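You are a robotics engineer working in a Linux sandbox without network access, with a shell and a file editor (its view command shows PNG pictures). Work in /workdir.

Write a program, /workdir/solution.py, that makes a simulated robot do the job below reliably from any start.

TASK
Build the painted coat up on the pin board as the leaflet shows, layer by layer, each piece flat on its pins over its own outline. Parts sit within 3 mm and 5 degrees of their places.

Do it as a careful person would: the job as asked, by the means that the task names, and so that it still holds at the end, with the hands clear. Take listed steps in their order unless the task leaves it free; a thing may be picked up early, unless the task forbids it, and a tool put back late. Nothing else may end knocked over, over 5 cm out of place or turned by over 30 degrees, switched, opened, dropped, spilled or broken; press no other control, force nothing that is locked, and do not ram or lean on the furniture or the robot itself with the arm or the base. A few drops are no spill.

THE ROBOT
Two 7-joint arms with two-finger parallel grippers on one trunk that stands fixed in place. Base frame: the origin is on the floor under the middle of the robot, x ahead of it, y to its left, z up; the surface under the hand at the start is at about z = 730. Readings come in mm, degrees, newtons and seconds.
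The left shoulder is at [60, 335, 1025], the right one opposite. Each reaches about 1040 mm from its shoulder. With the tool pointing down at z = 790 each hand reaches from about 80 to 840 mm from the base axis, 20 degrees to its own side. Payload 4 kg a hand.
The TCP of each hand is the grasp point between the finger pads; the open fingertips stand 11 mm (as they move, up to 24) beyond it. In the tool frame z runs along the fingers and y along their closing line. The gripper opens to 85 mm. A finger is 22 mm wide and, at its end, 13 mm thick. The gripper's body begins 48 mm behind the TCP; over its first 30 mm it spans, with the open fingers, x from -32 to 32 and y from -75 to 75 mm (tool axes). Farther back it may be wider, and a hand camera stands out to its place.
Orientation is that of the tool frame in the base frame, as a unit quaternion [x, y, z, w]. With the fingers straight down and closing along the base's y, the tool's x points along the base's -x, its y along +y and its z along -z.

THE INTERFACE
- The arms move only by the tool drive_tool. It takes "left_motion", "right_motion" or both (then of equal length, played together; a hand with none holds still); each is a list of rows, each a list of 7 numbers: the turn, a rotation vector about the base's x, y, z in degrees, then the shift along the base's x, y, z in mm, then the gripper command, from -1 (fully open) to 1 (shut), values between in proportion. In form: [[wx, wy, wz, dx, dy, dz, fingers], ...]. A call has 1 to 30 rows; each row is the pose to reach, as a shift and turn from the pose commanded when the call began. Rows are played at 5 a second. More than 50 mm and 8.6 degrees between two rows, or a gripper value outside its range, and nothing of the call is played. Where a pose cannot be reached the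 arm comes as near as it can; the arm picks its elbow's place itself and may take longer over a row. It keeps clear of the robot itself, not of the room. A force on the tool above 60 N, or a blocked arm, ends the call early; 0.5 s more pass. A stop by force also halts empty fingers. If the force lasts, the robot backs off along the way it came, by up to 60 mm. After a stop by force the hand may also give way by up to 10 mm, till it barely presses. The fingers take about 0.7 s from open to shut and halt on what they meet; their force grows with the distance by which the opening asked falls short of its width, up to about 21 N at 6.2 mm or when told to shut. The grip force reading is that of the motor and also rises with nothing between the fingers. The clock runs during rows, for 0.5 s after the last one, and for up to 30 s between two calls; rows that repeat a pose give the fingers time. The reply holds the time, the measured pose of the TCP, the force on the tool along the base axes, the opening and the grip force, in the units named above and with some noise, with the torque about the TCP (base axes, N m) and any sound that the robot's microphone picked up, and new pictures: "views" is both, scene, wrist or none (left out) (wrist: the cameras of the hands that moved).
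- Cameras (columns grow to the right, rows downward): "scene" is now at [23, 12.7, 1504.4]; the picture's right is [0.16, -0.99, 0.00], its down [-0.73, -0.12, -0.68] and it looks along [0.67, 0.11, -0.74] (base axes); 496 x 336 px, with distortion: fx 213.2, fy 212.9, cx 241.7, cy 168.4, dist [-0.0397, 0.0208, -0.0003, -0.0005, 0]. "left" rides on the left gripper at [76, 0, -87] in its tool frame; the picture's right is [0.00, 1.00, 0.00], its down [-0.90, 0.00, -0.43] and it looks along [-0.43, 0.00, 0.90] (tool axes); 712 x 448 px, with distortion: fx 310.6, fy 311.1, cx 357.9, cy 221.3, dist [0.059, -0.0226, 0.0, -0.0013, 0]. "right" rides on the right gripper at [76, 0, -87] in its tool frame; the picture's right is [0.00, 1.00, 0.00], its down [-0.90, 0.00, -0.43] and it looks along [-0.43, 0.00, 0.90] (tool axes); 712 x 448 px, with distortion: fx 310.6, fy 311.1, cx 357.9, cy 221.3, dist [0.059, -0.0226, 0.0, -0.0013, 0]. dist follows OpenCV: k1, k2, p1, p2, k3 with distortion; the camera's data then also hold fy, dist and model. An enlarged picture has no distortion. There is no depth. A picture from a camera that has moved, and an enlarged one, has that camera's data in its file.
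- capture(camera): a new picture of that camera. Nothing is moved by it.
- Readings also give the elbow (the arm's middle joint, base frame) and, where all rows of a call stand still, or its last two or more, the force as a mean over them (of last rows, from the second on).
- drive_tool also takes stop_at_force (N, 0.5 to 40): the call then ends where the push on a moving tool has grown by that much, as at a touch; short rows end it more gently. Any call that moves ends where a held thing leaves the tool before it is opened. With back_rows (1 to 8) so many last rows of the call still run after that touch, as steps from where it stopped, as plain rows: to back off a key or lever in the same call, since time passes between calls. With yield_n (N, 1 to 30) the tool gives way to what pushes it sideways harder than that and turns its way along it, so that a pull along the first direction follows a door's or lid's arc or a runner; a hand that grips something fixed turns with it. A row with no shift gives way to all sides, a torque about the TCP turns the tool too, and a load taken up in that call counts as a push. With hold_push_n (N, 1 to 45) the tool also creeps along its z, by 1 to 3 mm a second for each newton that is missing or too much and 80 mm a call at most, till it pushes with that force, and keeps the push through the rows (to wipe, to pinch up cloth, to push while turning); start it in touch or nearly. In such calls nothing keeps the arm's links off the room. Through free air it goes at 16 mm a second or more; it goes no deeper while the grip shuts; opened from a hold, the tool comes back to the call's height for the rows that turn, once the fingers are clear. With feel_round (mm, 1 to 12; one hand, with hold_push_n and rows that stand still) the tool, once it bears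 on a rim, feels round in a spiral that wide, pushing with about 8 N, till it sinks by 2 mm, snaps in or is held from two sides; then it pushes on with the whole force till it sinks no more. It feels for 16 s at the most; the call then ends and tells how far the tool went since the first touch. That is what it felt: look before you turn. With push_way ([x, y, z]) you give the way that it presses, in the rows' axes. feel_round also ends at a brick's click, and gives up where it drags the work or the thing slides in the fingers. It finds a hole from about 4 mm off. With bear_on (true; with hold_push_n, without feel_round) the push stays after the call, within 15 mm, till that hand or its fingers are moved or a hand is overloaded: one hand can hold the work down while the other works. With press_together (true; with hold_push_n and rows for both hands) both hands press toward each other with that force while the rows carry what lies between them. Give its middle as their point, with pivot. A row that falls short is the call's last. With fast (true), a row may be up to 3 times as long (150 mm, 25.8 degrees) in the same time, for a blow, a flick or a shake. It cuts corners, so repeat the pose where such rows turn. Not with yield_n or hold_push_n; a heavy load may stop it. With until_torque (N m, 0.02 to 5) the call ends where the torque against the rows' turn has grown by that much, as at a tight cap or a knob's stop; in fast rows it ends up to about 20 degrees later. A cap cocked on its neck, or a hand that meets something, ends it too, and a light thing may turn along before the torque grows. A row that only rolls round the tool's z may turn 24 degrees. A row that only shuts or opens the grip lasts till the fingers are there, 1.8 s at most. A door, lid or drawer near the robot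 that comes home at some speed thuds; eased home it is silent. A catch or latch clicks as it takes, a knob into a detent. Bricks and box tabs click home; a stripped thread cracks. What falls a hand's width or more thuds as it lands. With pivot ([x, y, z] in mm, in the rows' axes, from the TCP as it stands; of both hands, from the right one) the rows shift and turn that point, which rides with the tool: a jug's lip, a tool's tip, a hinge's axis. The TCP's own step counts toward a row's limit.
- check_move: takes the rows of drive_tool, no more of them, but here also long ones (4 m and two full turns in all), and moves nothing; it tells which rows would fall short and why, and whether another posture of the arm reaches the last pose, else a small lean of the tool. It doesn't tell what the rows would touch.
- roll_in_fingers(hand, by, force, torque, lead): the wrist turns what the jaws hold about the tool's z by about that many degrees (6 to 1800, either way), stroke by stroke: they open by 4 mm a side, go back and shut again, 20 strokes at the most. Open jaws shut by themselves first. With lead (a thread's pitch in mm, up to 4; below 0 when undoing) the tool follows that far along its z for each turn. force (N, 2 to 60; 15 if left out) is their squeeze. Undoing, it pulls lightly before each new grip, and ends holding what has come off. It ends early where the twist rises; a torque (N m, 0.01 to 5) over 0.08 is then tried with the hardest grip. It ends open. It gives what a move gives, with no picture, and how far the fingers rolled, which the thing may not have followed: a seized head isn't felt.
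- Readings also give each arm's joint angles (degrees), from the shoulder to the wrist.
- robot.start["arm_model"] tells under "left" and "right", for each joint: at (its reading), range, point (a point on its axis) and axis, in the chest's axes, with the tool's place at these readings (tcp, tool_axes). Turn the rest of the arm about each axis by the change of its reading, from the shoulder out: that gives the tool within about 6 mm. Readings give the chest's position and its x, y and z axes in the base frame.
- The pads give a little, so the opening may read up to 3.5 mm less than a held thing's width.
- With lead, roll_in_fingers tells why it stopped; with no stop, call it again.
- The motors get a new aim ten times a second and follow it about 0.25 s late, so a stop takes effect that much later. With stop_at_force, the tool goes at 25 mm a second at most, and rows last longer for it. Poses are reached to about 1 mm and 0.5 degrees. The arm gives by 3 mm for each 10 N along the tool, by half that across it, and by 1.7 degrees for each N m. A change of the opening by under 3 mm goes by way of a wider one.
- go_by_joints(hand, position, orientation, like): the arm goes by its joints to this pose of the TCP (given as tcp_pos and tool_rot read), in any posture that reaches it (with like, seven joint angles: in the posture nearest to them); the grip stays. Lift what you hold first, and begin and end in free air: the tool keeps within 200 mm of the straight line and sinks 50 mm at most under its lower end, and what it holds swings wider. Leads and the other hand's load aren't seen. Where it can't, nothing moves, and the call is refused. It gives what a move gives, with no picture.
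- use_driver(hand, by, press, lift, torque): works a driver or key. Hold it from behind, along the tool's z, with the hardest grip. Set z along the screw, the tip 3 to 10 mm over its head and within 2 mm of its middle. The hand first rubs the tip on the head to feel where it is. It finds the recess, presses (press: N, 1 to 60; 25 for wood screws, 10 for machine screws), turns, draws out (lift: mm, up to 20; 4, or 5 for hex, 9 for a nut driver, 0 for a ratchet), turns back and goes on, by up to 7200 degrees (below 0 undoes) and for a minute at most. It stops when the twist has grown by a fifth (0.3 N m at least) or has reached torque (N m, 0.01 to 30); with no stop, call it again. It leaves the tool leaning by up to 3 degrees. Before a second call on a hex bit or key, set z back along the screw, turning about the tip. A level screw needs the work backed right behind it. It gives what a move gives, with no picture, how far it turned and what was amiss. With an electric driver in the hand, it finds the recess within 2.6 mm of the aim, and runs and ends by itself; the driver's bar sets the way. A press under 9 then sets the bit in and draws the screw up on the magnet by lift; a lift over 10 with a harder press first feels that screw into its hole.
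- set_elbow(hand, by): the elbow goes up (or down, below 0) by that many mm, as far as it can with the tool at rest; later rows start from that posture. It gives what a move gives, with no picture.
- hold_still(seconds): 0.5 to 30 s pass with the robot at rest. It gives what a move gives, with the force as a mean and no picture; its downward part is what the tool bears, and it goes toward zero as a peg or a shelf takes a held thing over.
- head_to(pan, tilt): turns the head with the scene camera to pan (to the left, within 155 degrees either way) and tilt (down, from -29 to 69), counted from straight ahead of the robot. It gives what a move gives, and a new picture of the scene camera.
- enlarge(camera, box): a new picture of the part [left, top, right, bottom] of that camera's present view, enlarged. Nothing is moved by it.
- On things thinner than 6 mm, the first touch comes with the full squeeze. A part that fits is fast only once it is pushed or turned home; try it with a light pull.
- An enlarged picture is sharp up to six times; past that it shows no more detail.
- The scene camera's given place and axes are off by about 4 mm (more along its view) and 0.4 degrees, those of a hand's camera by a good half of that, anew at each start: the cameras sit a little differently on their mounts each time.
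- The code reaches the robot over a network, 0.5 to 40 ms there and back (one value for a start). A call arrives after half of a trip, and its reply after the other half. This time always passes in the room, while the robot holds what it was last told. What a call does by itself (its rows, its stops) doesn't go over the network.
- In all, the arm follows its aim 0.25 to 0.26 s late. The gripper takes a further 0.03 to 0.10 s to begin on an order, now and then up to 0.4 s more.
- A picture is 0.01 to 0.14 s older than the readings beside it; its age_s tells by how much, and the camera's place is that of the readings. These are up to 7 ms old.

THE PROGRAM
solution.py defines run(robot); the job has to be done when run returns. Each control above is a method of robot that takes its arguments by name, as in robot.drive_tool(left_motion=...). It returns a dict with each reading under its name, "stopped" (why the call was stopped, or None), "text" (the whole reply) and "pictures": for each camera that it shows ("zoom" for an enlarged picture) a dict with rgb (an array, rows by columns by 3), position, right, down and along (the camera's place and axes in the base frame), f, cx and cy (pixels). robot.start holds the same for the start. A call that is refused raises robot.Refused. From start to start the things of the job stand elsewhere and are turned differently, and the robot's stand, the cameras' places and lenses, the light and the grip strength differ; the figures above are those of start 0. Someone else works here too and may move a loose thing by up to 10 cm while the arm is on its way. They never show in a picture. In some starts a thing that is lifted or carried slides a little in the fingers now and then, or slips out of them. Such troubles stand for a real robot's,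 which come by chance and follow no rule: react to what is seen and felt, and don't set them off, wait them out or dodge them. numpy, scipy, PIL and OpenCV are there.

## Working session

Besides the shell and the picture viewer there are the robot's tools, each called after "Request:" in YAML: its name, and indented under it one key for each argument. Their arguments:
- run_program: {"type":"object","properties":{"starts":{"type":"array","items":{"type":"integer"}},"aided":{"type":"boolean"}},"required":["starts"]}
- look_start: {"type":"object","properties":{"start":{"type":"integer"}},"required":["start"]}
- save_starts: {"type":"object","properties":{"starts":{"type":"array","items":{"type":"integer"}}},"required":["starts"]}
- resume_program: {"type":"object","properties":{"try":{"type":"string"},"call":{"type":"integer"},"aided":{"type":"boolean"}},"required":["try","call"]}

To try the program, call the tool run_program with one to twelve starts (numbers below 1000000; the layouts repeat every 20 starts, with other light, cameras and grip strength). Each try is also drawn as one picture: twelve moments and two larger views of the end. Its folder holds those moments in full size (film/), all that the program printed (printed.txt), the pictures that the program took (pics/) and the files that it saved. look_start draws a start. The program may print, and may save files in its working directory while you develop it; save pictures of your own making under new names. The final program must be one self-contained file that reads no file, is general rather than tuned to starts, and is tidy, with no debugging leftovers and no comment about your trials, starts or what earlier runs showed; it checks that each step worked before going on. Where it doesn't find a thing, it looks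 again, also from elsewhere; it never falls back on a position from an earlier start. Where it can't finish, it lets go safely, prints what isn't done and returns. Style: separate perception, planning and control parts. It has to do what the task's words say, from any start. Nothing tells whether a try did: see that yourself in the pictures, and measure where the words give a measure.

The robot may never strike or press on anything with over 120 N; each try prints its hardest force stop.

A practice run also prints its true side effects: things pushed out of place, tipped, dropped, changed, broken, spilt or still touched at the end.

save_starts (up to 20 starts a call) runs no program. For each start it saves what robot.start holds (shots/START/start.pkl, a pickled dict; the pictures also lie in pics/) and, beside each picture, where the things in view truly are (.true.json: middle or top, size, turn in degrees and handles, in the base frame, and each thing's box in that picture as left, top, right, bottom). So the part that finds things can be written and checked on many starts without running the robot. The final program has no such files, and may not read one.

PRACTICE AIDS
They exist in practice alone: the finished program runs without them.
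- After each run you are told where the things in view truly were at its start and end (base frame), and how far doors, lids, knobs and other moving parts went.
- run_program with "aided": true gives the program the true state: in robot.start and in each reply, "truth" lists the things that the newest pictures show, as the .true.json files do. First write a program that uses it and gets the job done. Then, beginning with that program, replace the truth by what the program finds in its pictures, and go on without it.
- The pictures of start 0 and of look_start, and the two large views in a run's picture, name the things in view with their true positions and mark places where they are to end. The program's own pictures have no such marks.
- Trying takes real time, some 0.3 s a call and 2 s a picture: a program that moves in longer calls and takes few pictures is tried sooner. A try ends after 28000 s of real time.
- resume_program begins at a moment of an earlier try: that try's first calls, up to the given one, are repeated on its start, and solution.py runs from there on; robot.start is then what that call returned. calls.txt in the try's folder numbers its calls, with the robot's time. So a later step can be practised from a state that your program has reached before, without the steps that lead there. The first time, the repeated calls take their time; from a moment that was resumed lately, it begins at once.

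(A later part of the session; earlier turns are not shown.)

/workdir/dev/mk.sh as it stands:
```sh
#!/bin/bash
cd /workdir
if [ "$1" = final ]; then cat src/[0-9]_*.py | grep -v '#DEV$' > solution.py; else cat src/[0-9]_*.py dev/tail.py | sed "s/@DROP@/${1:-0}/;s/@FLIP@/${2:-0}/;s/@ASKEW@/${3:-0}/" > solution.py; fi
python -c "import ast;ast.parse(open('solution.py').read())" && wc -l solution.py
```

View /workdir/dev/a.png

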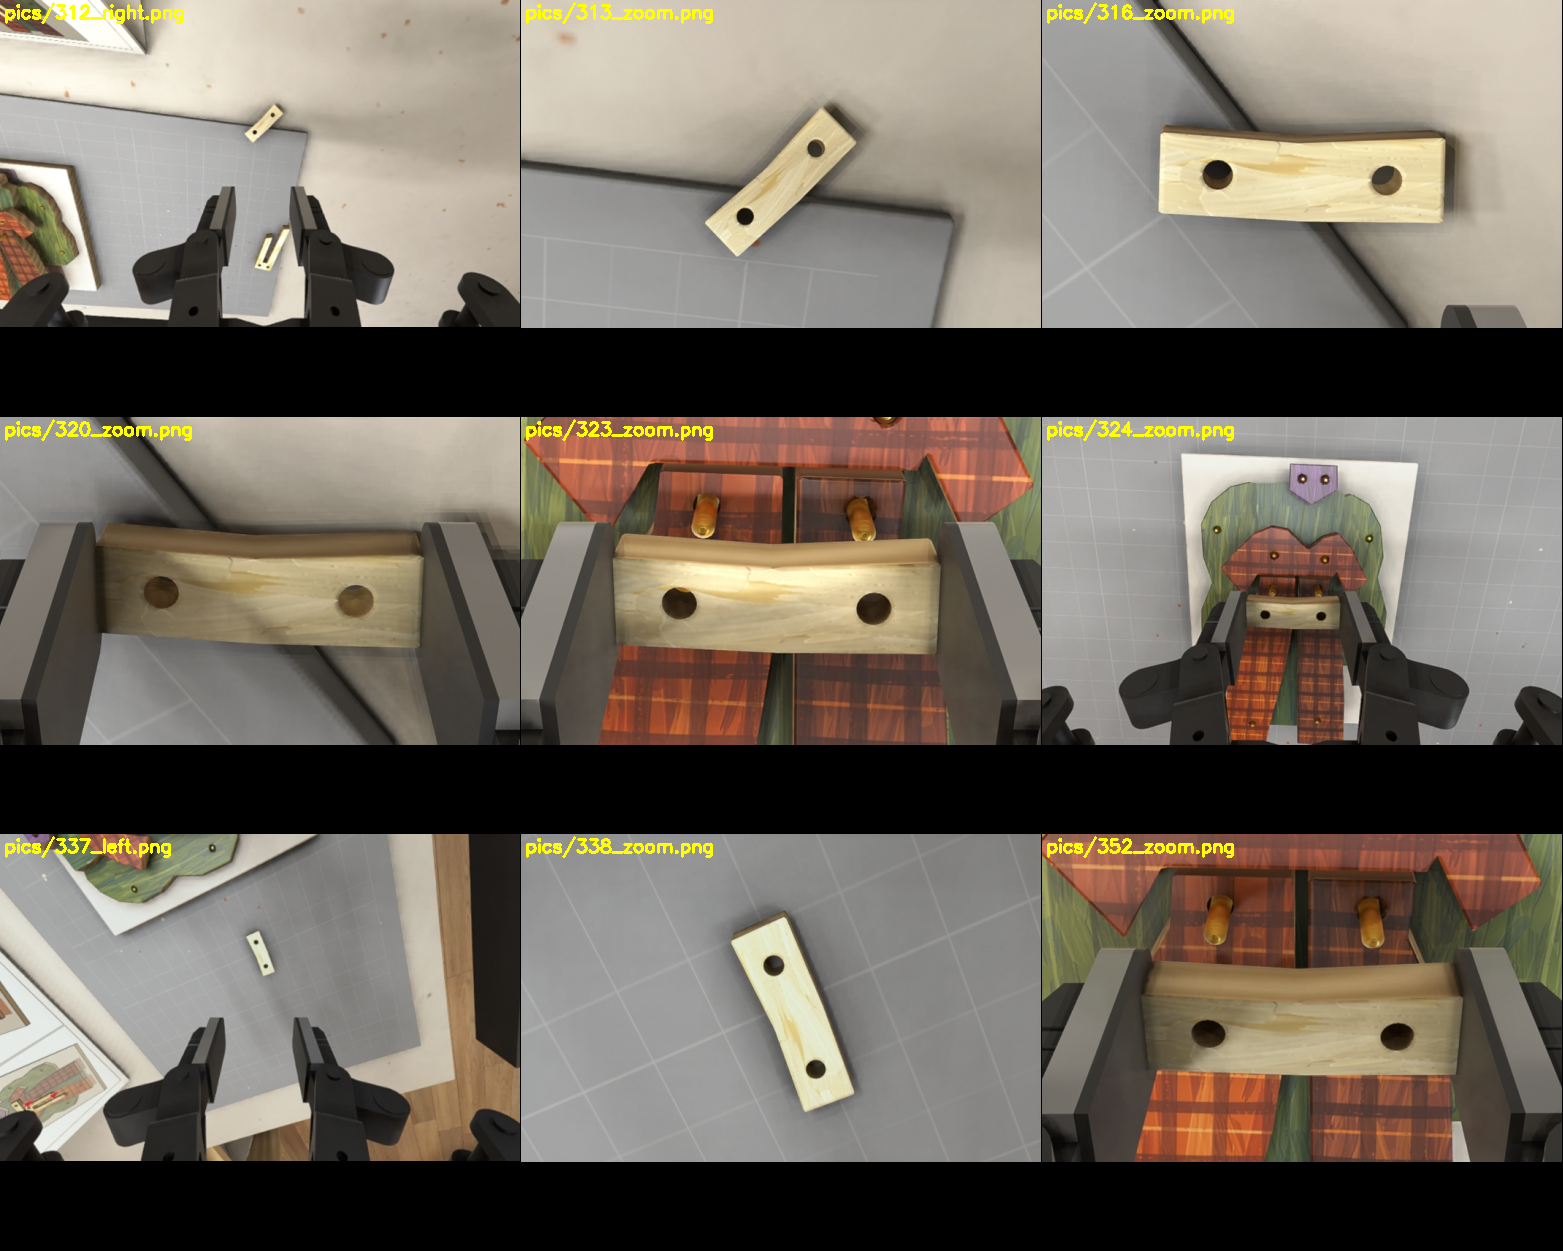

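```bash
cd /workdir; dev/mk.sh; cat dev/tail.py | head -70
```

```text
2349 solution.py


# ---- development only ----
import pickle, time, traceback
np.set_printoptions(precision=2, suppress=True, linewidth=220)
import sys
REC = []; VIEWS = []
COUNT = [0]
LOG = []
def note(*a):
    if not LOG: LOG.append(open('log.txt', 'w', buffering=1))
    print('[%d]' % len(REC), *[round(float(x), 2) if isinstance(x, (float, np.floating)) else x for x in a], file=LOG[0])
def show(tag, view, piece, fit, *a):
    COUNT[0] += 1
    note('  ', tag, '#%d' % COUNT[0], (piece.piece.name + (['', ' BACK'] + [' EDGE%d' % k for k in range(9)])[piece.piece.faces.index(piece)]) if piece else '', 'q %.2f seen %.2f' % (fit.quality, fit.seen), fit.pose[:3, 3], 'tilt %.1f' % tilt(fit.pose), *a)
    L = sys._getframe(1).f_locals
    VIEWS.append(dict(n=COUNT[0], tag=tag, pic=view.pic, pose=view.pose, tint=np.log(view.rgb[0, 0] + 4.) - view.logs[0, 0], hidden=cv2.imencode('.png', np.uint8(view.hidden > 1e5))[1], piece=piece and piece.piece.name, face=piece and piece.piece.faces.index(piece), fit=fit.pose, q=fit.quality, guess=L.get('guess', L.get('place'))))
    im = view.rgb.copy(); im[view.hidden > 1e5] = im[view.hidden > 1e5] * 0.6
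    P = fit.pose @ piece.body if piece else fit.pose; O = BOARD_OUTLINE if not piece else piece.outline if piece is piece.piece else piece.piece.silhouette
    for u in view.pixels(apply(P, np.concatenate([e.seen_from(apply(inv(P), view.pose[:3, 3]))[0] for e in O]))):
        if abs(u).max() < 5000: cv2.circle(im, (int(round(u[0] * 4)), int(round(u[1] * 4))), 4, (0, 0, 255), -1, cv2.LINE_AA, 2)
    cv2.imwrite('v%03d_%s.jpg' % (COUNT[0], tag), im[..., ::-1])
class Rec:
    def __init__(s, r): s.r = r; s.start = r.start; s.Refused = r.Refused
    def __getattr__(s, n):
        def f(**k):
            rep = getattr(s.r, n)(**k); e = dict(rep)
            e['pictures'] = {c: dict(p, rgb=cv2.imencode('.png', p['rgb'], [cv2.IMWRITE_PNG_COMPRESSION, 1])[1]) for c, p in (rep.get('pictures') or {}).items()}
            REC.append((n, k, e))
            for l in rep['text'].split('\n'):
                if 'reach' in l or 'sound' in l.lower() or 'heard' in l.lower(): note('   TEXT', l[:200])
            return rep
        return f
_run = run
def run(robot):
    t0 = time.process_time()
    try: _run(Rec(robot))
    except Exception: print(traceback.format_exc())
    print('calls', len(REC), 'pictures', sum(bool(e['pictures']) for _, _, e in REC), 'cpu', round(time.process_time() - t0), 't', [e['t'] for _, _, e in REC if 't' in e][-1:])
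    pickle.dump(VIEWS, open('views.pkl', 'wb'))
    pickle.dump((dict(robot.start), REC), open('rec.pkl', 'wb'))

DROP = @DROP@
if DROP:
    _thread = Builder.thread; _done = defaultdict(int); ATTEMPTS += 4
    def thread(self, arm):
        piece = arm.load.face
        if _done[piece] < (1 if DROP == 1 else DROP.get(piece.name, 0)):
            _done[piece] += 1; rng = np.random.default_rng(int(abs(arm.tool[0, 3]) * 100))
            tools = plan_route(self.scene, arm.side, arm.stance(), lifted(self.scene, self.over(arm), arm.cargo()), arm.cargo())
            far = rng.uniform(0, 170); k = min(i for i, t in enumerate(tools) if norm(t[:2, 3] - tools[-1][:2, 3]) <= far)
            arm.aim = arm.tool
            if k > 1: arm.drive(tools[:max(k - 4, 1)])
            rest = (tools + tools[-1:] * 8)[max(k - 4, 1):][:12]
            g = lambda w: 1 - 2 * w / 85
            rows = [[*np.roll(difference(t, arm.aim), 3).tolist(), g(arm.load.width + 5) if 2 <= i < 7 else g(arm.asked)] for i, t in enumerate(rest)]
            e = arm.robot.drive_tool(**{arm.side + '_motion': rows}); arm.read(e); arm.aim = arm.tool if e['stopped'] else rest[-1]
            arm.load = None; arm.grip(arm.asked)
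            note('DROPPED', piece.name, far)
            raise Trouble('dropped for a test')
        _thread(self, arm)
    Builder.thread = thread

FLIP = @FLIP@
if FLIP:
    _advance = Builder.advance; _flipped = set()
    def advance(self, piece):
        if piece.name in FLIP and piece not in _flipped:
            scene = self.scene
            self.lookout.locate(piece, 180.0)
```

Request:
run_program:
  starts: [100,105]

```text
start 100: the program ran to its end; ended at 582 s after 345 calls; force stops 0; side effects: none; picture: runs/039_start100/film.png
truly, at the start (base frame, mm): left olive sleeve middle [457.0, 379.0, 742.0], turned -45.0 degrees; right olive sleeve middle [520.0, 257.0, 742.0], turned -90.0 degrees; olive underlayer middle [520.0, 171.0, 742.0], turned -90.0 degrees; chestnut checked skirt panel middle [525.0, -90.0, 742.0], turned -91.0 degrees; brown checked skirt panel middle [624.0, -335.0, 741.0], turned 160.0 degrees; chestnut bodice middle [435.0, -359.0, 734.0], turned 162.0 degrees; violet collar middle [383.0, 17.0, 742.0], turned 77.0 degrees; cream belt ties middle [647.0, -103.0, 742.0], turned -40.0 degrees; cream belt middle [693.0, -181.0, 742.0], turned -86.0 degrees; pin board middle [530.0, 30.0, 763.0], turned -90.0 degrees; coat work mat middle [540.0, 30.0, 734.0], turned -90.0 degrees; coat leaflet middle [834.0, 1.0, 863.0], turned -92.0 degrees
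truly, at the end (base frame, mm): left olive sleeve middle [552.0, 73.0, 754.0], turned -90.0 degrees; right olive sleeve middle [552.0, -14.0, 754.0], turned -90.0 degrees; olive underlayer middle [534.0, 32.0, 763.0], turned -90.0 degrees; chestnut checked skirt panel middle [497.0, 55.0, 772.0], turned -90.0 degrees; brown checked skirt panel middle [497.0, 9.0, 772.0], turned -90.0 degrees; chestnut bodice middle [571.0, 32.0, 772.0], turned -90.0 degrees; violet collar middle [618.0, 23.0, 772.0], turned -89.0 degrees; cream belt ties middle [504.0, 43.0, 781.0], turned -90.0 degrees; cream belt middle [555.0, 31.0, 781.0], turned -90.0 degrees
underlayer: the fingers missed it
brown skirt panel: it slipped out of the fingers
The coat is built.
calls 345 pictures 118 cpu 73 t [581.6]

start 105: the program ran to its end; ended at 547 s after 330 calls; force stops 0; side effects: none; picture: runs/039_start105/film.png
truly, at the start (base frame, mm): left olive sleeve middle [367.0, 399.0, 741.0], turned 23.0 degrees; right olive sleeve middle [523.0, 285.0, 742.0], turned 56.0 degrees; olive underlayer middle [420.0, 171.0, 742.0], turned -90.0 degrees; chestnut checked skirt panel middle [401.0, -86.0, 742.0], turned -91.0 degrees; brown checked skirt panel middle [291.0, -326.0, 742.0], turned -174.0 degrees; chestnut bodice middle [525.0, -230.0, 742.0], turned -90.0 degrees; violet collar middle [471.0, -216.0, 742.0], turned -103.0 degrees; cream belt ties middle [436.0, -301.0, 742.0], turned 80.0 degrees; cream belt middle [616.0, -266.0, 741.0], turned -41.0 degrees; pin board middle [430.0, 30.0, 763.0], turned -90.0 degrees; coat work mat middle [440.0, 30.0, 734.0], turned -90.0 degrees; coat leaflet middle [759.0, 71.0, 863.0], turned -88.0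 degrees
truly, at the end (base frame, mm): left olive sleeve middle [452.0, 73.0, 754.0], turned -90.0 degrees; right olive sleeve middle [451.0, -14.0, 754.0], turned -90.0 degrees; olive underlayer middle [434.0, 32.0, 763.0], turned -90.0 degrees; chestnut checked skirt panel middle [397.0, 54.0, 772.0], turned -90.0 degrees; brown checked skirt panel middle [397.0, 9.0, 772.0], turned -90.0 degrees; chestnut bodice middle [471.0, 32.0, 772.0], turned -90.0 degrees; violet collar middle [517.0, 23.0, 772.0], turned -90.0 degrees; cream belt ties middle [404.0, 43.0, 781.0], turned -90.0 degrees; cream belt middle [456.0, 31.0, 781.0], turned -90.0 degrees
The coat is built.
calls 330 pictures 111 cpu 65 t [547.1]
```

```bash
cd /workdir; cat > solution.py <<'E'
def run(robot):
    print(robot.start["text"][:2500])
    r = robot.capture(camera="right")
    r = robot.enlarge(camera="right", box=[250, 170, 460, 370])
    r = robot.hold_still(seconds=1.0)
    print(r["text"][:1500])
E
for s in 100; do grep -n "" runs/038_start$s/calls.txt | tail -130 | cut -d: -f2 | awk '{printf "%s %s %s; ", $1,$2,substr($4,1,3)}'; done
```

```text
274 482.2 dri; 275 482.9 dri; 276 484.4 dri; 277 484.4 cap; 278 485.0 enl; 279 492.2 dri; 280 494.8 dri; 281 494.8 enl; 282 498.4 dri; 283 499.1 dri; 284 501.6 dri; 285 503.1 dri; 286 503.1 enl; 287 505.8 dri; 288 511.1 dri; 289 511.1 enl; 290 511.2 enl; 291 512.0 dri; 292 513.6 dri; 293 513.6 enl; 294 513.7 enl; 295 514.5 dri; 296 515.2 dri; 297 517.3 dri; 298 519.5 dri; 299 521.6 dri; 300 523.7 dri; 301 525.0 dri; 302 526.7 dri; 303 528.6 dri; 304 528.6 enl; 305 528.7 enl; 306 529.6 dri; 307 532.7 dri; 308 532.7 cap; 309 533.8 enl; 310 536.0 dri; 311 536.0 enl; 312 539.5 dri; 313 540.2 dri; 314 540.9 dri; 315 543.5 dri; 316 545.0 dri; 317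 545.0 enl; 318 547.6 dri; 319 550.2 dri; 320 550.2 enl; 321 550.3 enl; 322 552.4 dri; 323 554.5 dri; 324 555.7 dri; 325 560.0 dri; 326 564.0 dri; 327 565.3 dri; 328 567.4 dri; 329 568.8 dri; 330 575.4 dri; 331 576.7 dri; 332 583.4 dri; 333 583.4 cap; 334 583.9 enl; 335 589.1 dri; 336 589.1 enl; 337 592.6 dri; 338 593.4 dri; 339 594.1 dri; 340 596.6 dri; 341 598.1 dri; 342 598.1 enl; 343 601.0 dri; 344 602.7 dri; 345 602.7 enl; 346 602.9 enl; 347 603.6 dri; 348 605.1 dri; 349 605.2 enl; 350 605.3 enl; 351 606.1 dri; 352 608.2 dri; 353 610.4 dri; 354 612.5 dri; 355 613.8 dri; 356 615.3 dri; 357 616.8 dri; 358 616.8 enl; 359 616.8 enl; 360 617.9 dri; 361 623.2 dri; 362 628.3 dri; 363 628.3 cap; 364 628.8 enl; 365 631.3 dri; 366 631.3 enl; 367 634.6 dri; 368 635.3 dri; 369 637.9 dri; 370 639.2 dri; 371 639.2 enl; 372 641.9 dri; 373 644.4 dri; 374 644.4 enl; 375 644.6 enl; 376 645.4 dri; 377 646.9 dri; 378 646.9 enl; 379 647.1 enl; 380 647.9 dri; 381 648.6 dri; 382 650.7 dri; 383 652.8 dri; 384 655.0 dri; 385 656.3 dri; 386 657.6 dri; 387 659.0 dri; 388 659.0 enl; 389 659.1 enl; 390 660.4 dri; 391 666.2 dri; 392 672.9 dri; 393 673.8 dri; 394 673.8 enl; 395 673.9 enl; 396 678.2 dri; 397 678.2 enl; 398 678.3 enl; 399 682.6 dri; 400 682.6 enl; 401 682.7 enl; 402 686.5 dri; 403 691.9 dri; 
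```

Request:
resume_program:
  try: "038_start105"
  call: 289

```text
start 105: the program ran to its end; ended at 482 s after 3 calls; force stops 0; side effects: none; picture: runs/040_start105/film.png
truly, at the start (base frame, mm): left olive sleeve middle [367.0, 399.0, 741.0], turned 23.0 degrees; right olive sleeve middle [523.0, 285.0, 742.0], turned 56.0 degrees; olive underlayer middle [420.0, 171.0, 742.0], turned -90.0 degrees; chestnut checked skirt panel middle [401.0, -86.0, 742.0], turned -91.0 degrees; brown checked skirt panel middle [291.0, -326.0, 742.0], turned -174.0 degrees; chestnut bodice middle [525.0, -230.0, 742.0], turned -90.0 degrees; violet collar middle [471.0, -216.0, 742.0], turned -103.0 degrees; cream belt ties middle [436.0, -301.0, 742.0], turned 80.0 degrees; cream belt middle [616.0, -266.0, 741.0], turned -41.0 degrees; pin board middle [430.0, 30.0, 763.0], turned -90.0 degrees; coat work mat middle [440.0, 30.0, 734.0], turned -90.0 degrees; coat leaflet middle [759.0, 71.0, 863.0], turned -88.0 degrees
truly, at the end (base frame, mm): left olive sleeve middle [451.0, 73.0, 754.0], turned -91.0 degrees; right olive sleeve middle [450.0, -13.0, 754.0], turned -90.0 degrees; olive underlayer middle [433.0, 32.0, 763.0], turned -90.0 degrees; chestnut checked skirt panel middle [396.0, 54.0, 772.0], turned -90.0 degrees; brown checked skirt panel middle [291.0, -326.0, 742.0], turned -174.0 degrees; chestnut bodice middle [498.0, -28.0, 762.0], turned -107.0 degrees; violet collar middle [552.0, 22.0, 742.0], turned -90.0 degrees; cream belt middle [616.0, -266.0, 741.0], turned -41.0 degrees; pin board middle [430.0, 31.0, 763.0], turned -90.0 degrees; coat work mat middle [440.0, 30.0, 734.0], turned -90.0 degrees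; coat leaflet middle [759.0, 71.0, 863.0], turned -88.0 degrees
t: 480.7
left_tcp_pos: [380.5, 558.4, 981.2]
left_tool_rot: [0.953, 0.302, -0.001, 0.001]
left_ft_force: [0.1, 0.1, -0.3]
left_wrist_torque: [0.01, -0.04, -0.02]
left_gripper_width: 38.7
left_grip_force: 0.0
left_joint angles: [-5.5, 17.5, 39.5, 101.9, -12.2, 65.1, 13.9]
left_elbow: [189.0, 350.3, 1424.1]
right_tcp_pos: [444.5, 33.3, 818.2]
right_tool_rot: [0.952, 0.012, 0.307, -0.006]
right_ft_force: [-0.2, 1.3, -0.5]
right_wrist_torque: [-0.04, 0.0, 0.03]
right_gripper_width: 37.1
right_grip_force: 0.0
right_joint angles: [75.1, 40.8, 21.4, 113.7, 64.6, 18.2, -120.1]
right_elbow: [135.6, -63.9, 1341.1]
right joints allow a turn about the tool's z of: [150.0, -300.0]
chest position: [0.2, -0.1, 1024.8]
chest axes: [[1.0, 0.0, 0.0], [0.0, 1.0, 0.0], [0.0, 0.0, 1.0]]
head pan, tilt: [-0.1, 55.0]
t: 482.2
left_tcp_pos: [380.5, 558.4, 981.2]
left_tool_rot: [0.953, 0.302, -0.001, 0.001]
left_ft_force: [0.2, 0.1, 0.5]
left_mean force: [-0.08, -0.17, -0.03]
left_wrist_torque: [0.0, -0.01, 0.01]
left_gripper_width: 38.7
left_grip_force: 0.0
left_joint angles: [-5.5, 17.5, 39.5, 101.9, -12.2, 65.1, 13.9]
left_elbow: [189.0, 350.3, 1424.1]
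right_tcp_pos: [444.5, 33.4, 818.4]
right_tool_rot: [0.952, 0.012, 0.307, -0.005]
right_ft_force: [-0.5, -0.6, -0.5]
right_mean force: [-0.11, -0.01, 0.24]
right_wrist_torque: [0.0, 0.02, 0.01]
right_gripper_width: 37.1
right_grip_force: 0.1
right_joint angles: [75.1, 40.8, 21.4, 113.7, 64.6, 18.2, -120.1]
right_elbow: [135.6, -63.9, 1341.1]
chest position: [0.2, -0.1, 1024.8]
chest axes: [[1.0, 0.0, 0.0], [0.0, 1.0, 0.0], [0.0, 0.0, 1.0]]
head pan, tilt: [-0.1, 55.0]
```

```bash
cd /workdir; dev/mk.sh final; md5sum solution.py bak/038_final.py; cat dev/ld.py; for n in 316 320 323 324; do cat runs/038_start105/pics/${n}_zoom.json | tr -d ' \n'; echo; done
```

```text
2194 solution.py
b24b90a01c2e3a73039e3a04bd4ea193  solution.py
b24b90a01c2e3a73039e3a04bd4ea193  bak/038_final.py
import os; os.environ["OPENBLAS_NUM_THREADS"]="1"
import sys,glob,pickle,time,os
for f in sorted(glob.glob('/workdir/src/[0-9]_*.py')): exec(compile(open(f).read(),f,'exec'))
note=lambda *a:None; show=note
np.set_printoptions(precision=2,suppress=True,linewidth=220)
from vis import sheet,load,STARTS
TN=dict(zip(['left olive sleeve','right olive sleeve','olive underlayer','chestnut bodice','violet collar','chestnut checked skirt panel','brown checked skirt panel','cream belt','cream belt ties'],PIECES))
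def tpose(t):
    p=TN[t['name']]; c=(p.polygon.min(0)+p.polygon.max(0))/2
    return shift(*t['centre'])@turn(z=t['yaw'])@shift(-c[0],-c[1],4.5)
def toolpose(e):
    M=shift(*e['p']); M[:3,:3]=Rotation.from_quat(e['q']).as_matrix(); return M
MOUNT0=frame((0,1,0),(-0.902,0,-0.4317),(-0.4317,0,0.902),(75.6,0,-87))
def draw(view,rgb,items):
    im=rgb.copy()
    for o,pose,col in items:
        for u in view.pixels(apply(pose,np.concatenate([e.points for e in o]))):
            if abs(u).max()<5000: cv2.circle(im,(int(round(u[0]*4)),int(round(u[1]*4))),4,col,-1,cv2.LINE_AA,2)
    return im

NAMED={p.name:p for p in PIECES}
def mkview(v):
    rgb=cv2.imdecode(v['pic']['rgb'],1); w=View(dict(v['pic'],rgb=rgb),v['pose'],v['tint']); w.hidden=np.where(cv2.imdecode(v['hidden'],0)>0,FAR,-FAR).astype(np.float32); w.rgb=rgb; return w
def views(prefix,tags=None,names=None):
    for f in sorted(glob.glob('/workdir/runs/%s*/views.pkl'%prefix)):
        for v in pickle.load(open(f,'rb')):
            if (tags is None or v['tag'] in tags) and (names is None or v['piece'] in names): v['run']=f.split('/')[-2]; yield v
{"position":[684.4,-231.0,922.4],"right":[0.7376,-0.6177,-0.2727],"down":[-0.5254,-0.7787,0.343],"along":[-0.4243,-0.1097,-0.8989],"f":1633.0,"cx":172.6,"cy":215.4,"age_s":0.087}
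{"position":[686.0,-225.3,848.8],"right":[0.7485,-0.6153,-0.2473],"down":[-0.4994,-0.7684,0.4002],"along":[-0.4364,-0.176,-0.8824],"f":1269.3,"cx":345.0,"cy":-1.5,"age_s":0.09}
{"position":[510.3,34.9,933.0],"right":[0.0414,-0.9992,0.0024],"down":[-0.9689,-0.0395,0.2443],"along":[-0.244,-0.0124,-0.9697],"f":1269.3,"cx":341.1,"cy":-1.5,"age_s":0.109}
{"position":[510.5,34.9,932.8],"right":[0.0414,-0.9992,0.0022],"down":[-0.9687,-0.0396,0.2449],"along":[-0.2446,-0.0123,-0.9696],"f":365.1,"cx":341.3,"cy":196.7,"age_s":0.093}
```

```bash
cd /workdir; sed -n 1,235p src/3_plan.py
```

```text
# ----------------------------------------------------------------------------
# Planning
# ----------------------------------------------------------------------------

Pinch = namedtuple("Pinch", "pose width cost")
Grasp = namedtuple("Grasp", "side tool width play cost")  # tool: in the piece's frame
Release = namedtuple("Release", "cost tool ground")
Push = namedtuple("Push", "side tools")

DOWN = turn(y=180.0)
CAMERA_MOUNT = frame((0, 1, 0), (-0.902, 0, -0.4317), (-0.4317, 0, 0.902), (75.6, 0, -87))
SHOULDERS = {"left": np.array([60.0, 335.0, 1025.0]), "right": np.array([60.0, -335.0, 1025.0])}
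UPPER_ARM, FOREARM, HAND = 421.0, 314.0, 309.5
PAD_WIDTH = 22.0
NARROW = 20.0  # fingers that stand closer hide too much of a piece for it to be aimed well
TRAVEL_HEIGHT = 55.0  # of fingertips and load over the board
RELEASE_PLAY, WIDE_PLAY = 2.0, 8.0  # between a pad and a piece let go on the pins, on the mat
SEATED = 2.5  # how high a piece in its place may look to stand
SLANTS = np.array([0, 15, 30, 40, 50, 60, 70, 75, 80, 90])  # at which a piece may be let go


class Solid:
    """All that lies under some polygons of a plane."""

    def __init__(self, polygons, cell=0.5):
        points = np.concatenate(polygons)
        self.cell, self.corner = cell, points.min(axis=0) - 40.0
        size = ((points.max(axis=0) + 40.0 - self.corner) / cell).astype(int)
        outside = np.ones(size[::-1], np.uint8)
        for polygon in polygons:
            fill(outside, (polygon - self.corner) / cell, 0)
        self.field = cell * cv2.distanceTransform(outside, cv2.DIST_L2, 5)

    def room(self, points):
        """The least distance of some points; height counts threefold, being known better."""
        cells = np.rint((points[:, :2] - self.corner) / self.cell).astype(int)
        columns, rows = np.clip(cells, 0, np.array(self.field.shape[::-1]) - 1).T
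        return np.maximum(self.field[rows, columns], 3.0 * points[:, 2]).min()


SOLIDS = {face: Solid([face.polygon]) for piece in PIECES for face in piece.faces}
PIN_SOLIDS = {height: Solid([pin[:2] + PIN_RADIUS * CIRCLE for pin in PINS if pin[2] == height])
              for height in set(PINS[:, 2])}
BOARD_SOLID, MAT_SOLID = Solid([BOARD]), Solid([MAT], 1.0)
TABLE_SOLID, WALL_SOLID = Solid([rectangle(4000.0, 4000.0)], 20.0), Solid([WALLS], 5.0)
LEAFLET_SOLID = Solid([LEAFLET + 10.0 * np.sign(LEAFLET - LEAFLET.mean(axis=0))], 2.0)


class Scene:
    """Where the things are believed to be."""

    def __init__(self):
        self.board = self.mat = self.leaflet = None
        self.loose = {}
        self.built = []

    def place(self, piece):
        return self.board @ piece.place

    def offset(self, piece):
        """A loose piece's pose, counted from its place."""
        return inv(self.place(piece)) @ self.loose[piece]

    def wanting(self):
        return [piece for piece in PIECES if piece not in self.built]

    def uppermost(self, piece):
        """The face by which a loose piece is known, or None."""
        return next((face for face in piece.faces if face in self.loose), None)

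    def leads(self, piece):
        return [(face, self.loose[face]) for face in piece.faces if face in self.loose]

    def forget(self, piece):
        self.loose = {face: pose for face, pose in self.loose.items() if face.piece is not piece}

    def supports(self):
        return [(TABLE_SOLID, self.mat @ shift(z=-MAT_SIZE[2])), (MAT_SOLID, self.mat),
                (BOARD_SOLID, self.board), *[(SOLIDS[one], self.place(one)) for one in self.built]]

    def resting(self, face, pose, sight):
        """A piece's pose if it lay level on the first thing along a line of sight through it."""
        for solid, place in sorted(self.supports(), key=lambda support: -support[1][2, 3]):
            way = (place[2, 3] + face.thickness - pose[2, 3]) / sight[2]
            level = shift(*way * np.asarray(sight)) @ levelled(pose)
            if solid.room(apply(inv(place) @ level, [(0.0, 0.0, -face.thickness - 1.0)])) == 0:
                break
        return level

    def on_table(self, pose):
        return depth_inside(TABLE, [(inv(self.mat) @ pose)[:2, 3]])[0] > 12.0

    def on_board(self, face):
        """Whether a loose piece reaches over the board."""
        corners = apply(inv(self.board) @ self.loose[face], face.corners)
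        return depth_inside(BOARD, corners).max() > 0

    def over(self, piece):
        """The built pieces that lie on one."""
        return [upper for upper in self.built if covers(upper, piece)]

    def admits(self, face, pose):
        """Whether a piece could lie there, not sunk into the table or what stands on it."""
        corners = apply(pose, face.corners)
        core = np.r_[corners + 0.2 * (corners.mean(axis=0) - corners), [corners.mean(axis=0)]]
        return room(core + (0.0, 0.0, 3.5), np.eye(4), self.supports()) > 0.0

    def poses(self):
        return {**self.loose, **{piece: self.place(piece) for piece in self.built}}

    def travel_height(self):
        return (BOARD_HEIGHT if self.board is None else self.board[2, 3]) + TRAVEL_HEIGHT

    def uprights(self):
        return [(LEAFLET_SOLID, self.leaflet @ shift(z=10.0)),
                (WALL_SOLID, self.mat @ shift(z=FAR))]

    def obstacles(self, but=None):
        return [*self.supports(), *self.uprights(),
                *[(solid, self.board @ shift(z=height)) for height, solid in PIN_SOLIDS.items()],
                *[(SOLIDS[face], pose) for face, pose in self.loose.items() if face != but]]


def room(points, pose, obstacles):
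    """How far the points of a body at this pose stay from all obstacles."""
    return min([FAR, *(solid.room(apply(inv(place) @ pose, points)) for solid, place in obstacles)])


@lru_cache(maxsize=None)
def hand_points(opening):
    """Points on the faces of the hand that can meet what lies under it."""
    points = []
    for block in hand_blocks(opening):
        low, high = block.min(axis=0), block.max(axis=0)
        spacing = 3.0 if high[2] > -30.0 else 12.0
        cells = grid(*[np.linspace(a, b, int((b - a) / spacing) + 2) for a, b in zip(low, high)])
        points.append(cells[(cells[:, 2] == high[2]) | np.isin(cells[:, 0], (low[0], high[0]))])
    return np.concatenate(points)


def hand_room(tool, width, play, obstacles):
    """The room for a hand that opens and shuts around something of this width."""
    return min(room(hand_points(round(opening)), tool, obstacles)
               for opening in (width + 2 * play, width - 1.0))


def stance(side, tool):
    """A tool's distance, bearing and height from a shoulder, its twist and its lean."""
    x, y = tool[:2, 3] - SHOULDERS[side][:2]
    bearing = np.degrees(np.arctan2(y, x))
    local = turn(z=-bearing) @ tool @ DOWN
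    twist = heading(local) % 360.0
    lean = rotation_vector(local @ turn(z=-twist))[:2]
    return np.array([np.hypot(x, y), bearing, tool[2, 3], twist, *lean])


def tool_in(side, stance):
    distance, bearing, height, twist, *lean = stance
    return (shift(*SHOULDERS[side][:2], height) @ turn(z=bearing) @ shift(distance)
            @ turn(*lean) @ turn(z=twist) @ DOWN)


def strain(side, tool):
    """How near a pose brings an arm, with its elbow up, to its limits; infinite beyond them."""
    wrist = apply(tool, (0.0, 0.0, -HAND)) - SHOULDERS[side]
    span = norm(wrist)
    if not 262.0 < span < 715.0:
        return np.inf
    outward = wrist / span
    upward = np.array([0.0, 0.0, 1.0]) - outward[2] * outward
    along = (UPPER_ARM ** 2 + span ** 2 - FOREARM ** 2) / (2 * span)
    elbow = along * outward + np.sqrt(UPPER_ARM ** 2 - along ** 2) * upward / norm(upward)
    x, y, z = (wrist - elbow) @ tool[:3, :3]  # the forearm in the tool's axes
    bend, twist = np.degrees(np.arctan2(np.hypot(x, y), z)), stance(side, tool)[3] - 180.0
    roll = twist + wrap(np.degrees(np.arctan2(y, x)) - twist)
    crossing = max(-np.sign(SHOULDERS[side][1]) * apply(tool, [(0, 0, 0), (0, 0, -HAND)])[:, 1])
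    margins = np.array([(span - 262.0) / 40, (715.0 - span) / 40, (112.0 - bend) / 15,
                        (bend - 8.0) / 20, (170.0 - max(abs(twist), abs(roll))) / 50,
                        (norm(wrist[:2]) - 170.0) / 100, (330.0 - crossing) / 100])
    return np.inf if margins.min() < 0 else 4.0 * (np.maximum(1.0 - margins, 0.0) ** 2).sum()


def lifted(scene, tool, load=()):
    """The pose above this one at which fingertips and load clear the pins."""
    points = np.concatenate([*hand_blocks(0.0)[:2], *hand_blocks(85.0), *load])
    return shift(z=max(scene.travel_height() - apply(tool, points)[:, 2].min(), 0.0)) @ tool


def within_row(tool, last):
    step = difference(tool, last)
    return norm(step[:3]) < 42.0 and norm(step[3:]) < 8.0


def sweep(side, start, end):
    """Tool poses that lead from one stance to another, easing in and out."""
    for count in range(2, 400, 2):
        middle = [start + (end - start) * (0.5 + k * np.pi / 4 / count) for k in (-1, 1)]
        if within_row(*[tool_in(side, part) for part in middle]):
            shares = 0.5 - 0.5 * np.cos(np.linspace(0.0, np.pi, count + 1))
            tools = [tool_in(side, start + share * (end - start)) for share in shares]
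            if all(map(within_row, tools[1:], tools)):
                break
    return tools[1:]


def plan_route(scene, side, start, goal, load=()):
    """Tool poses from a stance to a pose; they swing round the shoulder, clear of what is tall."""
    end = stance(side, goal)
    direct = sweep(side, start, end)
    if scene.leaflet is None:
        return direct
    points, uprights = np.concatenate([hand_points(85), *load]), scene.uprights()
    wanted = min(25.0, *[0.8 * room(points, tool, uprights) for tool in (direct[0], goal)])
    tools = direct
    for limit in max(start[0], end[0]) - np.array([50.0, 100.0, 200.0]):
        if min(room(points, tool, uprights) for tool in tools) >= wanted:
            break
        inner = [np.r_[min(part[0], max(limit, 300.0)), part[1:]] for part in (start, end)]
        stops = [start, *inner, end]
        tools = [tool for pair in zip(stops, stops[1:]) for tool in sweep(side, *pair)]
    return [lifted(scene, tool, load) for tool in tools]


def viewpoint(side, target, distance, twist, lean, sight=None):
    """The tool pose whose camera faces a point, the tool leaning out from the shoulder.

    The line of sight, unless given, passes a little above the middle of the picture.
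    """
    bearing = stance(side, shift(*target) @ DOWN)[1]
    camera = turn(z=bearing) @ turn(y=-lean) @ turn(z=twist) @ DOWN @ CAMERA_MOUNT
    sight = camera[:3, :3] @ (0.0, -0.17, 0.985) if sight is None else sight
    return at(camera, target - distance * sight) @ inv(CAMERA_MOUNT)
```

```bash
cd /workdir; grep -n "^def \|^class " src/2_see.py; sed -n '/^def measure_face/,/^def measure_body/p' src/2_see.py
```

```text
31:def camera_pose(picture):
35:class View:
106:def colour_shares(logs):
119:class Chart:
191:def edge_profiles(view, contrast, pose, points, normals, along, offsets):
199:def find_edges(view, contrast, pose, edge, span):
227:def edge_equations(view, edges, pose, span):
245:def fit_outline(views, outline, pose, spans, slack, anchor=None, axes=np.eye(3), camera_slack=1e-4):
274:def mat_tint(views, board):
280:def find_board(views, around, size):
296:def find_mat(views, board):
304:def find_leaflet(view, mat):
322:def spot_pieces(chart, pieces, least=0.45):
336:def measure_face(view, face, guess):
352:def steadied(view, face, fit, anchor):
360:def recognise(view, known, plane, size):
383:def measure_brushwork(view, face, known, guess):
393:def measure_held(view, face, guess, tool):
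403:def measure_pinned(views, piece, place):
410:def measure_placed(views, piece):
420:def hue(view, points):
424:def is_genuine(view, piece, fit):
433:def bare_patches(chart):
442:class Hull:
470:def paint_evidence(view, piece, pose):
481:def body_guesses(hull, piece):
496:def measure_body(views, piece, spot, known):
512:def uppermost_face(piece, pose):
def measure_face(view, face, guess):
    """A piece's whole pose from a close view, though the guess be rough and its slope unknown."""
    near = np.clip(face.radius / 8, 4.0, 8.0)
    spins = (0, 180) if face.radius > 20.0 else (0, 120, 240)
    best = Fit(guess, 0.0, 0.0)
    for count, slope in enumerate(SLOPES):
        for spin in spins:
            fit = fit_outline([view], face.outline, guess @ turn(*slope) @ turn(z=spin),
                              (near, near, 3.0, 2.0, 1.4, 1.0, 1.0), LOOSE)
            if fit.quality > best.quality and fit.seen > 0.4 and tilt(fit.pose) < 65.0:
                best = fit
        if best.quality > 0.8 and (count >= 4 or tilt(inv(guess) @ best.pose) < 4.0):
            break
    return best


def steadied(view, face, fit, anchor):
    """Prefers the height and slope of an anchor, since one view tells little of these."""
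    firm = fit_outline([view], face.outline, fit.pose, (1.4, 1.0, 1.0), STEADY, anchor)
    note('      steadied', fit.quality, firm.quality, difference(fit.pose, firm.pose))  #DEV
    agree = firm.quality > fit.quality - 0.08 and distance(face, firm.pose, fit.pose) < 3.5
    return firm if agree or firm.quality >= fit.quality else fit


def recognise(view, known, plane, size):
    """Finds a face's brushwork near a patch of a plane; the score counts the marks that agree."""
    seen, nothing = Chart([view], plane, size, MARK_CELL).marks(), Match(0, plane)
    if len(seen.spots) < 8:
        return nothing
    pairs = {best.trainIdx: best.queryIdx
             for best, second in cv2.BFMatcher().knnMatch(known.traits, seen.traits, k=2)
             if best.distance < 0.85 * second.distance}
    if len(pairs) < 8:
        return nothing
    model, spots = known.spots[list(pairs.values())], seen.spots[list(pairs)]
    warp, agree = cv2.estimateAffine2D(model[:, :2].copy(), spots[:, :2].copy(),
                                       ransacReprojThreshold=1.5, maxIters=20000)
    if warp is None or agree.sum() < 8 or not 0.4 < np.linalg.det(warp[:, :2]) < 2.0:
        return nothing
    agree = agree.ravel() > 0
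    rays = apply(inv(view.pose) @ plane, spots[agree])
    problem = model[agree], rays[:, :2] / rays[:, 2:], np.eye(3), None
    _, spin, way = cv2.solvePnP(*problem, flags=cv2.SOLVEPNP_SQPNP)
    spin, way = cv2.solvePnPRefineLM(*problem, spin, way)
    return Match(agree.sum(), view.pose @ shift(*way.ravel()) @ turn(*np.degrees(spin.ravel())))


def measure_brushwork(view, face, known, guess):
    """A piece's pose where its outline is lost against its own colour."""
    match = recognise(view, known, at(np.eye(4), guess[:3, 3]), (2 * face.radius + 50.0,) * 2)
    note('      brushwork', match.score, difference(match.pose, guess))  #DEV
    if match.score < 20:
        return Fit(guess, 0.0, 0.0)
    fit = fit_outline([view], face.outline, match.pose, (1.4, 1.0, 1.0), RECOGNISED)
    return fit._replace(quality=max(fit.quality, CLEAR))


def measure_held(view, face, guess, tool):
    """A piece's pose between the pads, which let it slide and swing but not roll."""
    normal = guess[:3, 2]
    roll = np.degrees(normal @ tool[:3, 1]) * np.cross(tool[:3, 1], normal)
    anchor = nudged(guess, np.r_[np.zeros(3), roll])
    near, far = (fit_outline([view], face.outline, guess, (*wide, 3.0, 2.0, 1.4, 1.0, 1.0),
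                             SLIDING, anchor, tool[:3, :3]) for wide in ((), (9.0, 7.0, 5.0)))
    return far if far.quality > near.quality + 0.2 else near


def measure_pinned(views, piece, place):
    """The pose of a piece that is on its pins, and so can only be too high or aslant."""
    return max((fit_outline(views, seated_outline(piece), place @ shift(z=height),
                            (3.0, 2.0, 1.4, 1.0, 1.0), PINNED) for height in (0.0, 5.0)),
               key=quality)


def measure_placed(views, piece):
    """The pose in the board's frame of a piece that ought to be on its pins."""
    pinned = measure_pinned(views, piece, piece.place)
    free = max((fit_outline(views, seated_outline(piece), piece.place @ shift(z=height),
                            (8.0, 6.0, 4.0, 3.0, 2.0, 1.4, 1.0, 1.0), UNPINNED)
                for height in (0.0, 7.0)), key=quality)
    note('      pinned', piece.name, pinned.quality, pinned.seen, difference(pinned.pose, piece.place), 'free', free.quality, difference(free.pose, piece.place))  #DEV
    return free if free.quality > pinned.quality + 0.12 else pinned


def hue(view, points):
    return np.nanmedian(view.sample(view.logs, points[None])[0] @ HUE)


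def is_genuine(view, piece, fit):
    """Whether a fit can be believed; pale paint and bare wood are easily mistaken."""
    if piece.paint != "cream":
        return fit.quality > SURE
    shade = hue(view, apply(fit.pose, raised(piece.inside)))
    note('      hue', shade)  #DEV
    return fit.quality > CLEAR and shade < (WOOD_HUE + CREAM_HUE) / 2


def bare_patches(chart):
    """The middles of the patches of bare wood that face up, the largest first."""
    wood = cv2.morphologyEx(np.uint8(chart.shares["wood"] > 0.4), cv2.MORPH_OPEN, np.ones((3, 3)))
    wood = cv2.morphologyEx(wood, cv2.MORPH_CLOSE, np.ones((7, 7)))
    _, _, stats, middles = cv2.connectedComponentsWithStats(wood)
    order = [k for k in np.argsort(-stats[:, 4]) if k and stats[k, 4] * chart.cell ** 2 > 50.0]
    return [chart.plane @ shift(*(chart.corner + chart.cell * middles[k])) for k in order]


class Hull:
    """The room near a point that all of some views show in a piece's colours."""

    CELL = 2.0

    def __init__(self, views, spot, radius):
        reach = np.array([radius, radius, 45.0])
        self.corner = spot - reach
        axes = [np.arange(low, high, self.CELL) for low, high in zip(self.corner, spot + reach)]
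        cells = grid(*axes).reshape(len(axes[0]), -1, 3)
        shares = np.array([view.sample(view.contrast("body")[0], cells) for view in views])
        seen = np.isfinite(shares).sum(axis=0) >= len(views) - 1
        shares = seen * np.nan_to_num(shares, nan=1.0).min(axis=0)
        self.shares = gaussian_filter(shares.reshape([len(axis) for axis in axes]), 0.7)
        core = gaussian_filter(self.shares, 1.5)
        parts = label(core > 0.6 * core.max())[0]
        densest = np.argwhere(parts == parts.flat[core.argmax()])
        self.middle = self.corner + self.CELL * densest.mean(axis=0)

    def place(self, points, pose):
        """Where near the middle some points, turned so, lie best inside."""
        middles = self.middle + grid(*[np.arange(-6.0, 7.0, 3.0)] * 3)
        cells = np.rint((middles[:, None] + apply(pose, points) - self.corner) / self.CELL)
        indices = np.ravel_multi_index(np.int32(cells).T, self.shares.shape, "clip")
        scores = self.shares.take(indices).mean(axis=0)
        return Match(scores.max(), at(pose, middles[scores.argmax()]))


def paint_evidence(view, piece, pose):
    """Above 0 if a view shows the broad side of a piece painted or bare, as this pose has it."""
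    facing = unit(apply(inv(pose), view.pose[:3, 3]))[2]
    spots = apply(pose, raised(piece.inside, -THICKNESS * (facing < 0)))
    spots = spots[view.sample(view.contrast("body")[0], spots[None])[0] > 0.4]
    if len(spots) < 5:
        return 0.0
    painted = min(abs((hue(view, spots) - WOOD_HUE) / (CREAM_HUE - WOOD_HUE)), 1.0)
    return facing * abs(facing) * (painted - 0.5)


def body_guesses(hull, piece):
    """For each way up but the right one, the poses in which a piece lies best within a hull."""
    points = rim(0.9 * piece.polygon, piece.radius / 4)[0]
    points = np.r_[raised(points, 0.35 * THICKNESS), raised(points, -0.35 * THICKNESS)]
    for face in piece.faces[1:]:
        matches = []
        for spin in np.arange(0.0, 360.0, 15.0):
            turns = [at(turn(z=spin) @ turn(*slope) @ face.body, np.zeros(3)) for slope in SLOPES]
            matches.append(max((hull.place(points, pose) for pose in turns), key=score))
        peaks = [match for k, match in enumerate(matches)
                 if match.score >= max(matches[k - 1].score, matches[k - 23].score)]
        for match in sorted(peaks, key=score, reverse=True)[:5]:
            yield match.pose @ shift(z=THICKNESS / 2)


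def measure_body(views, piece, spot, known):
```

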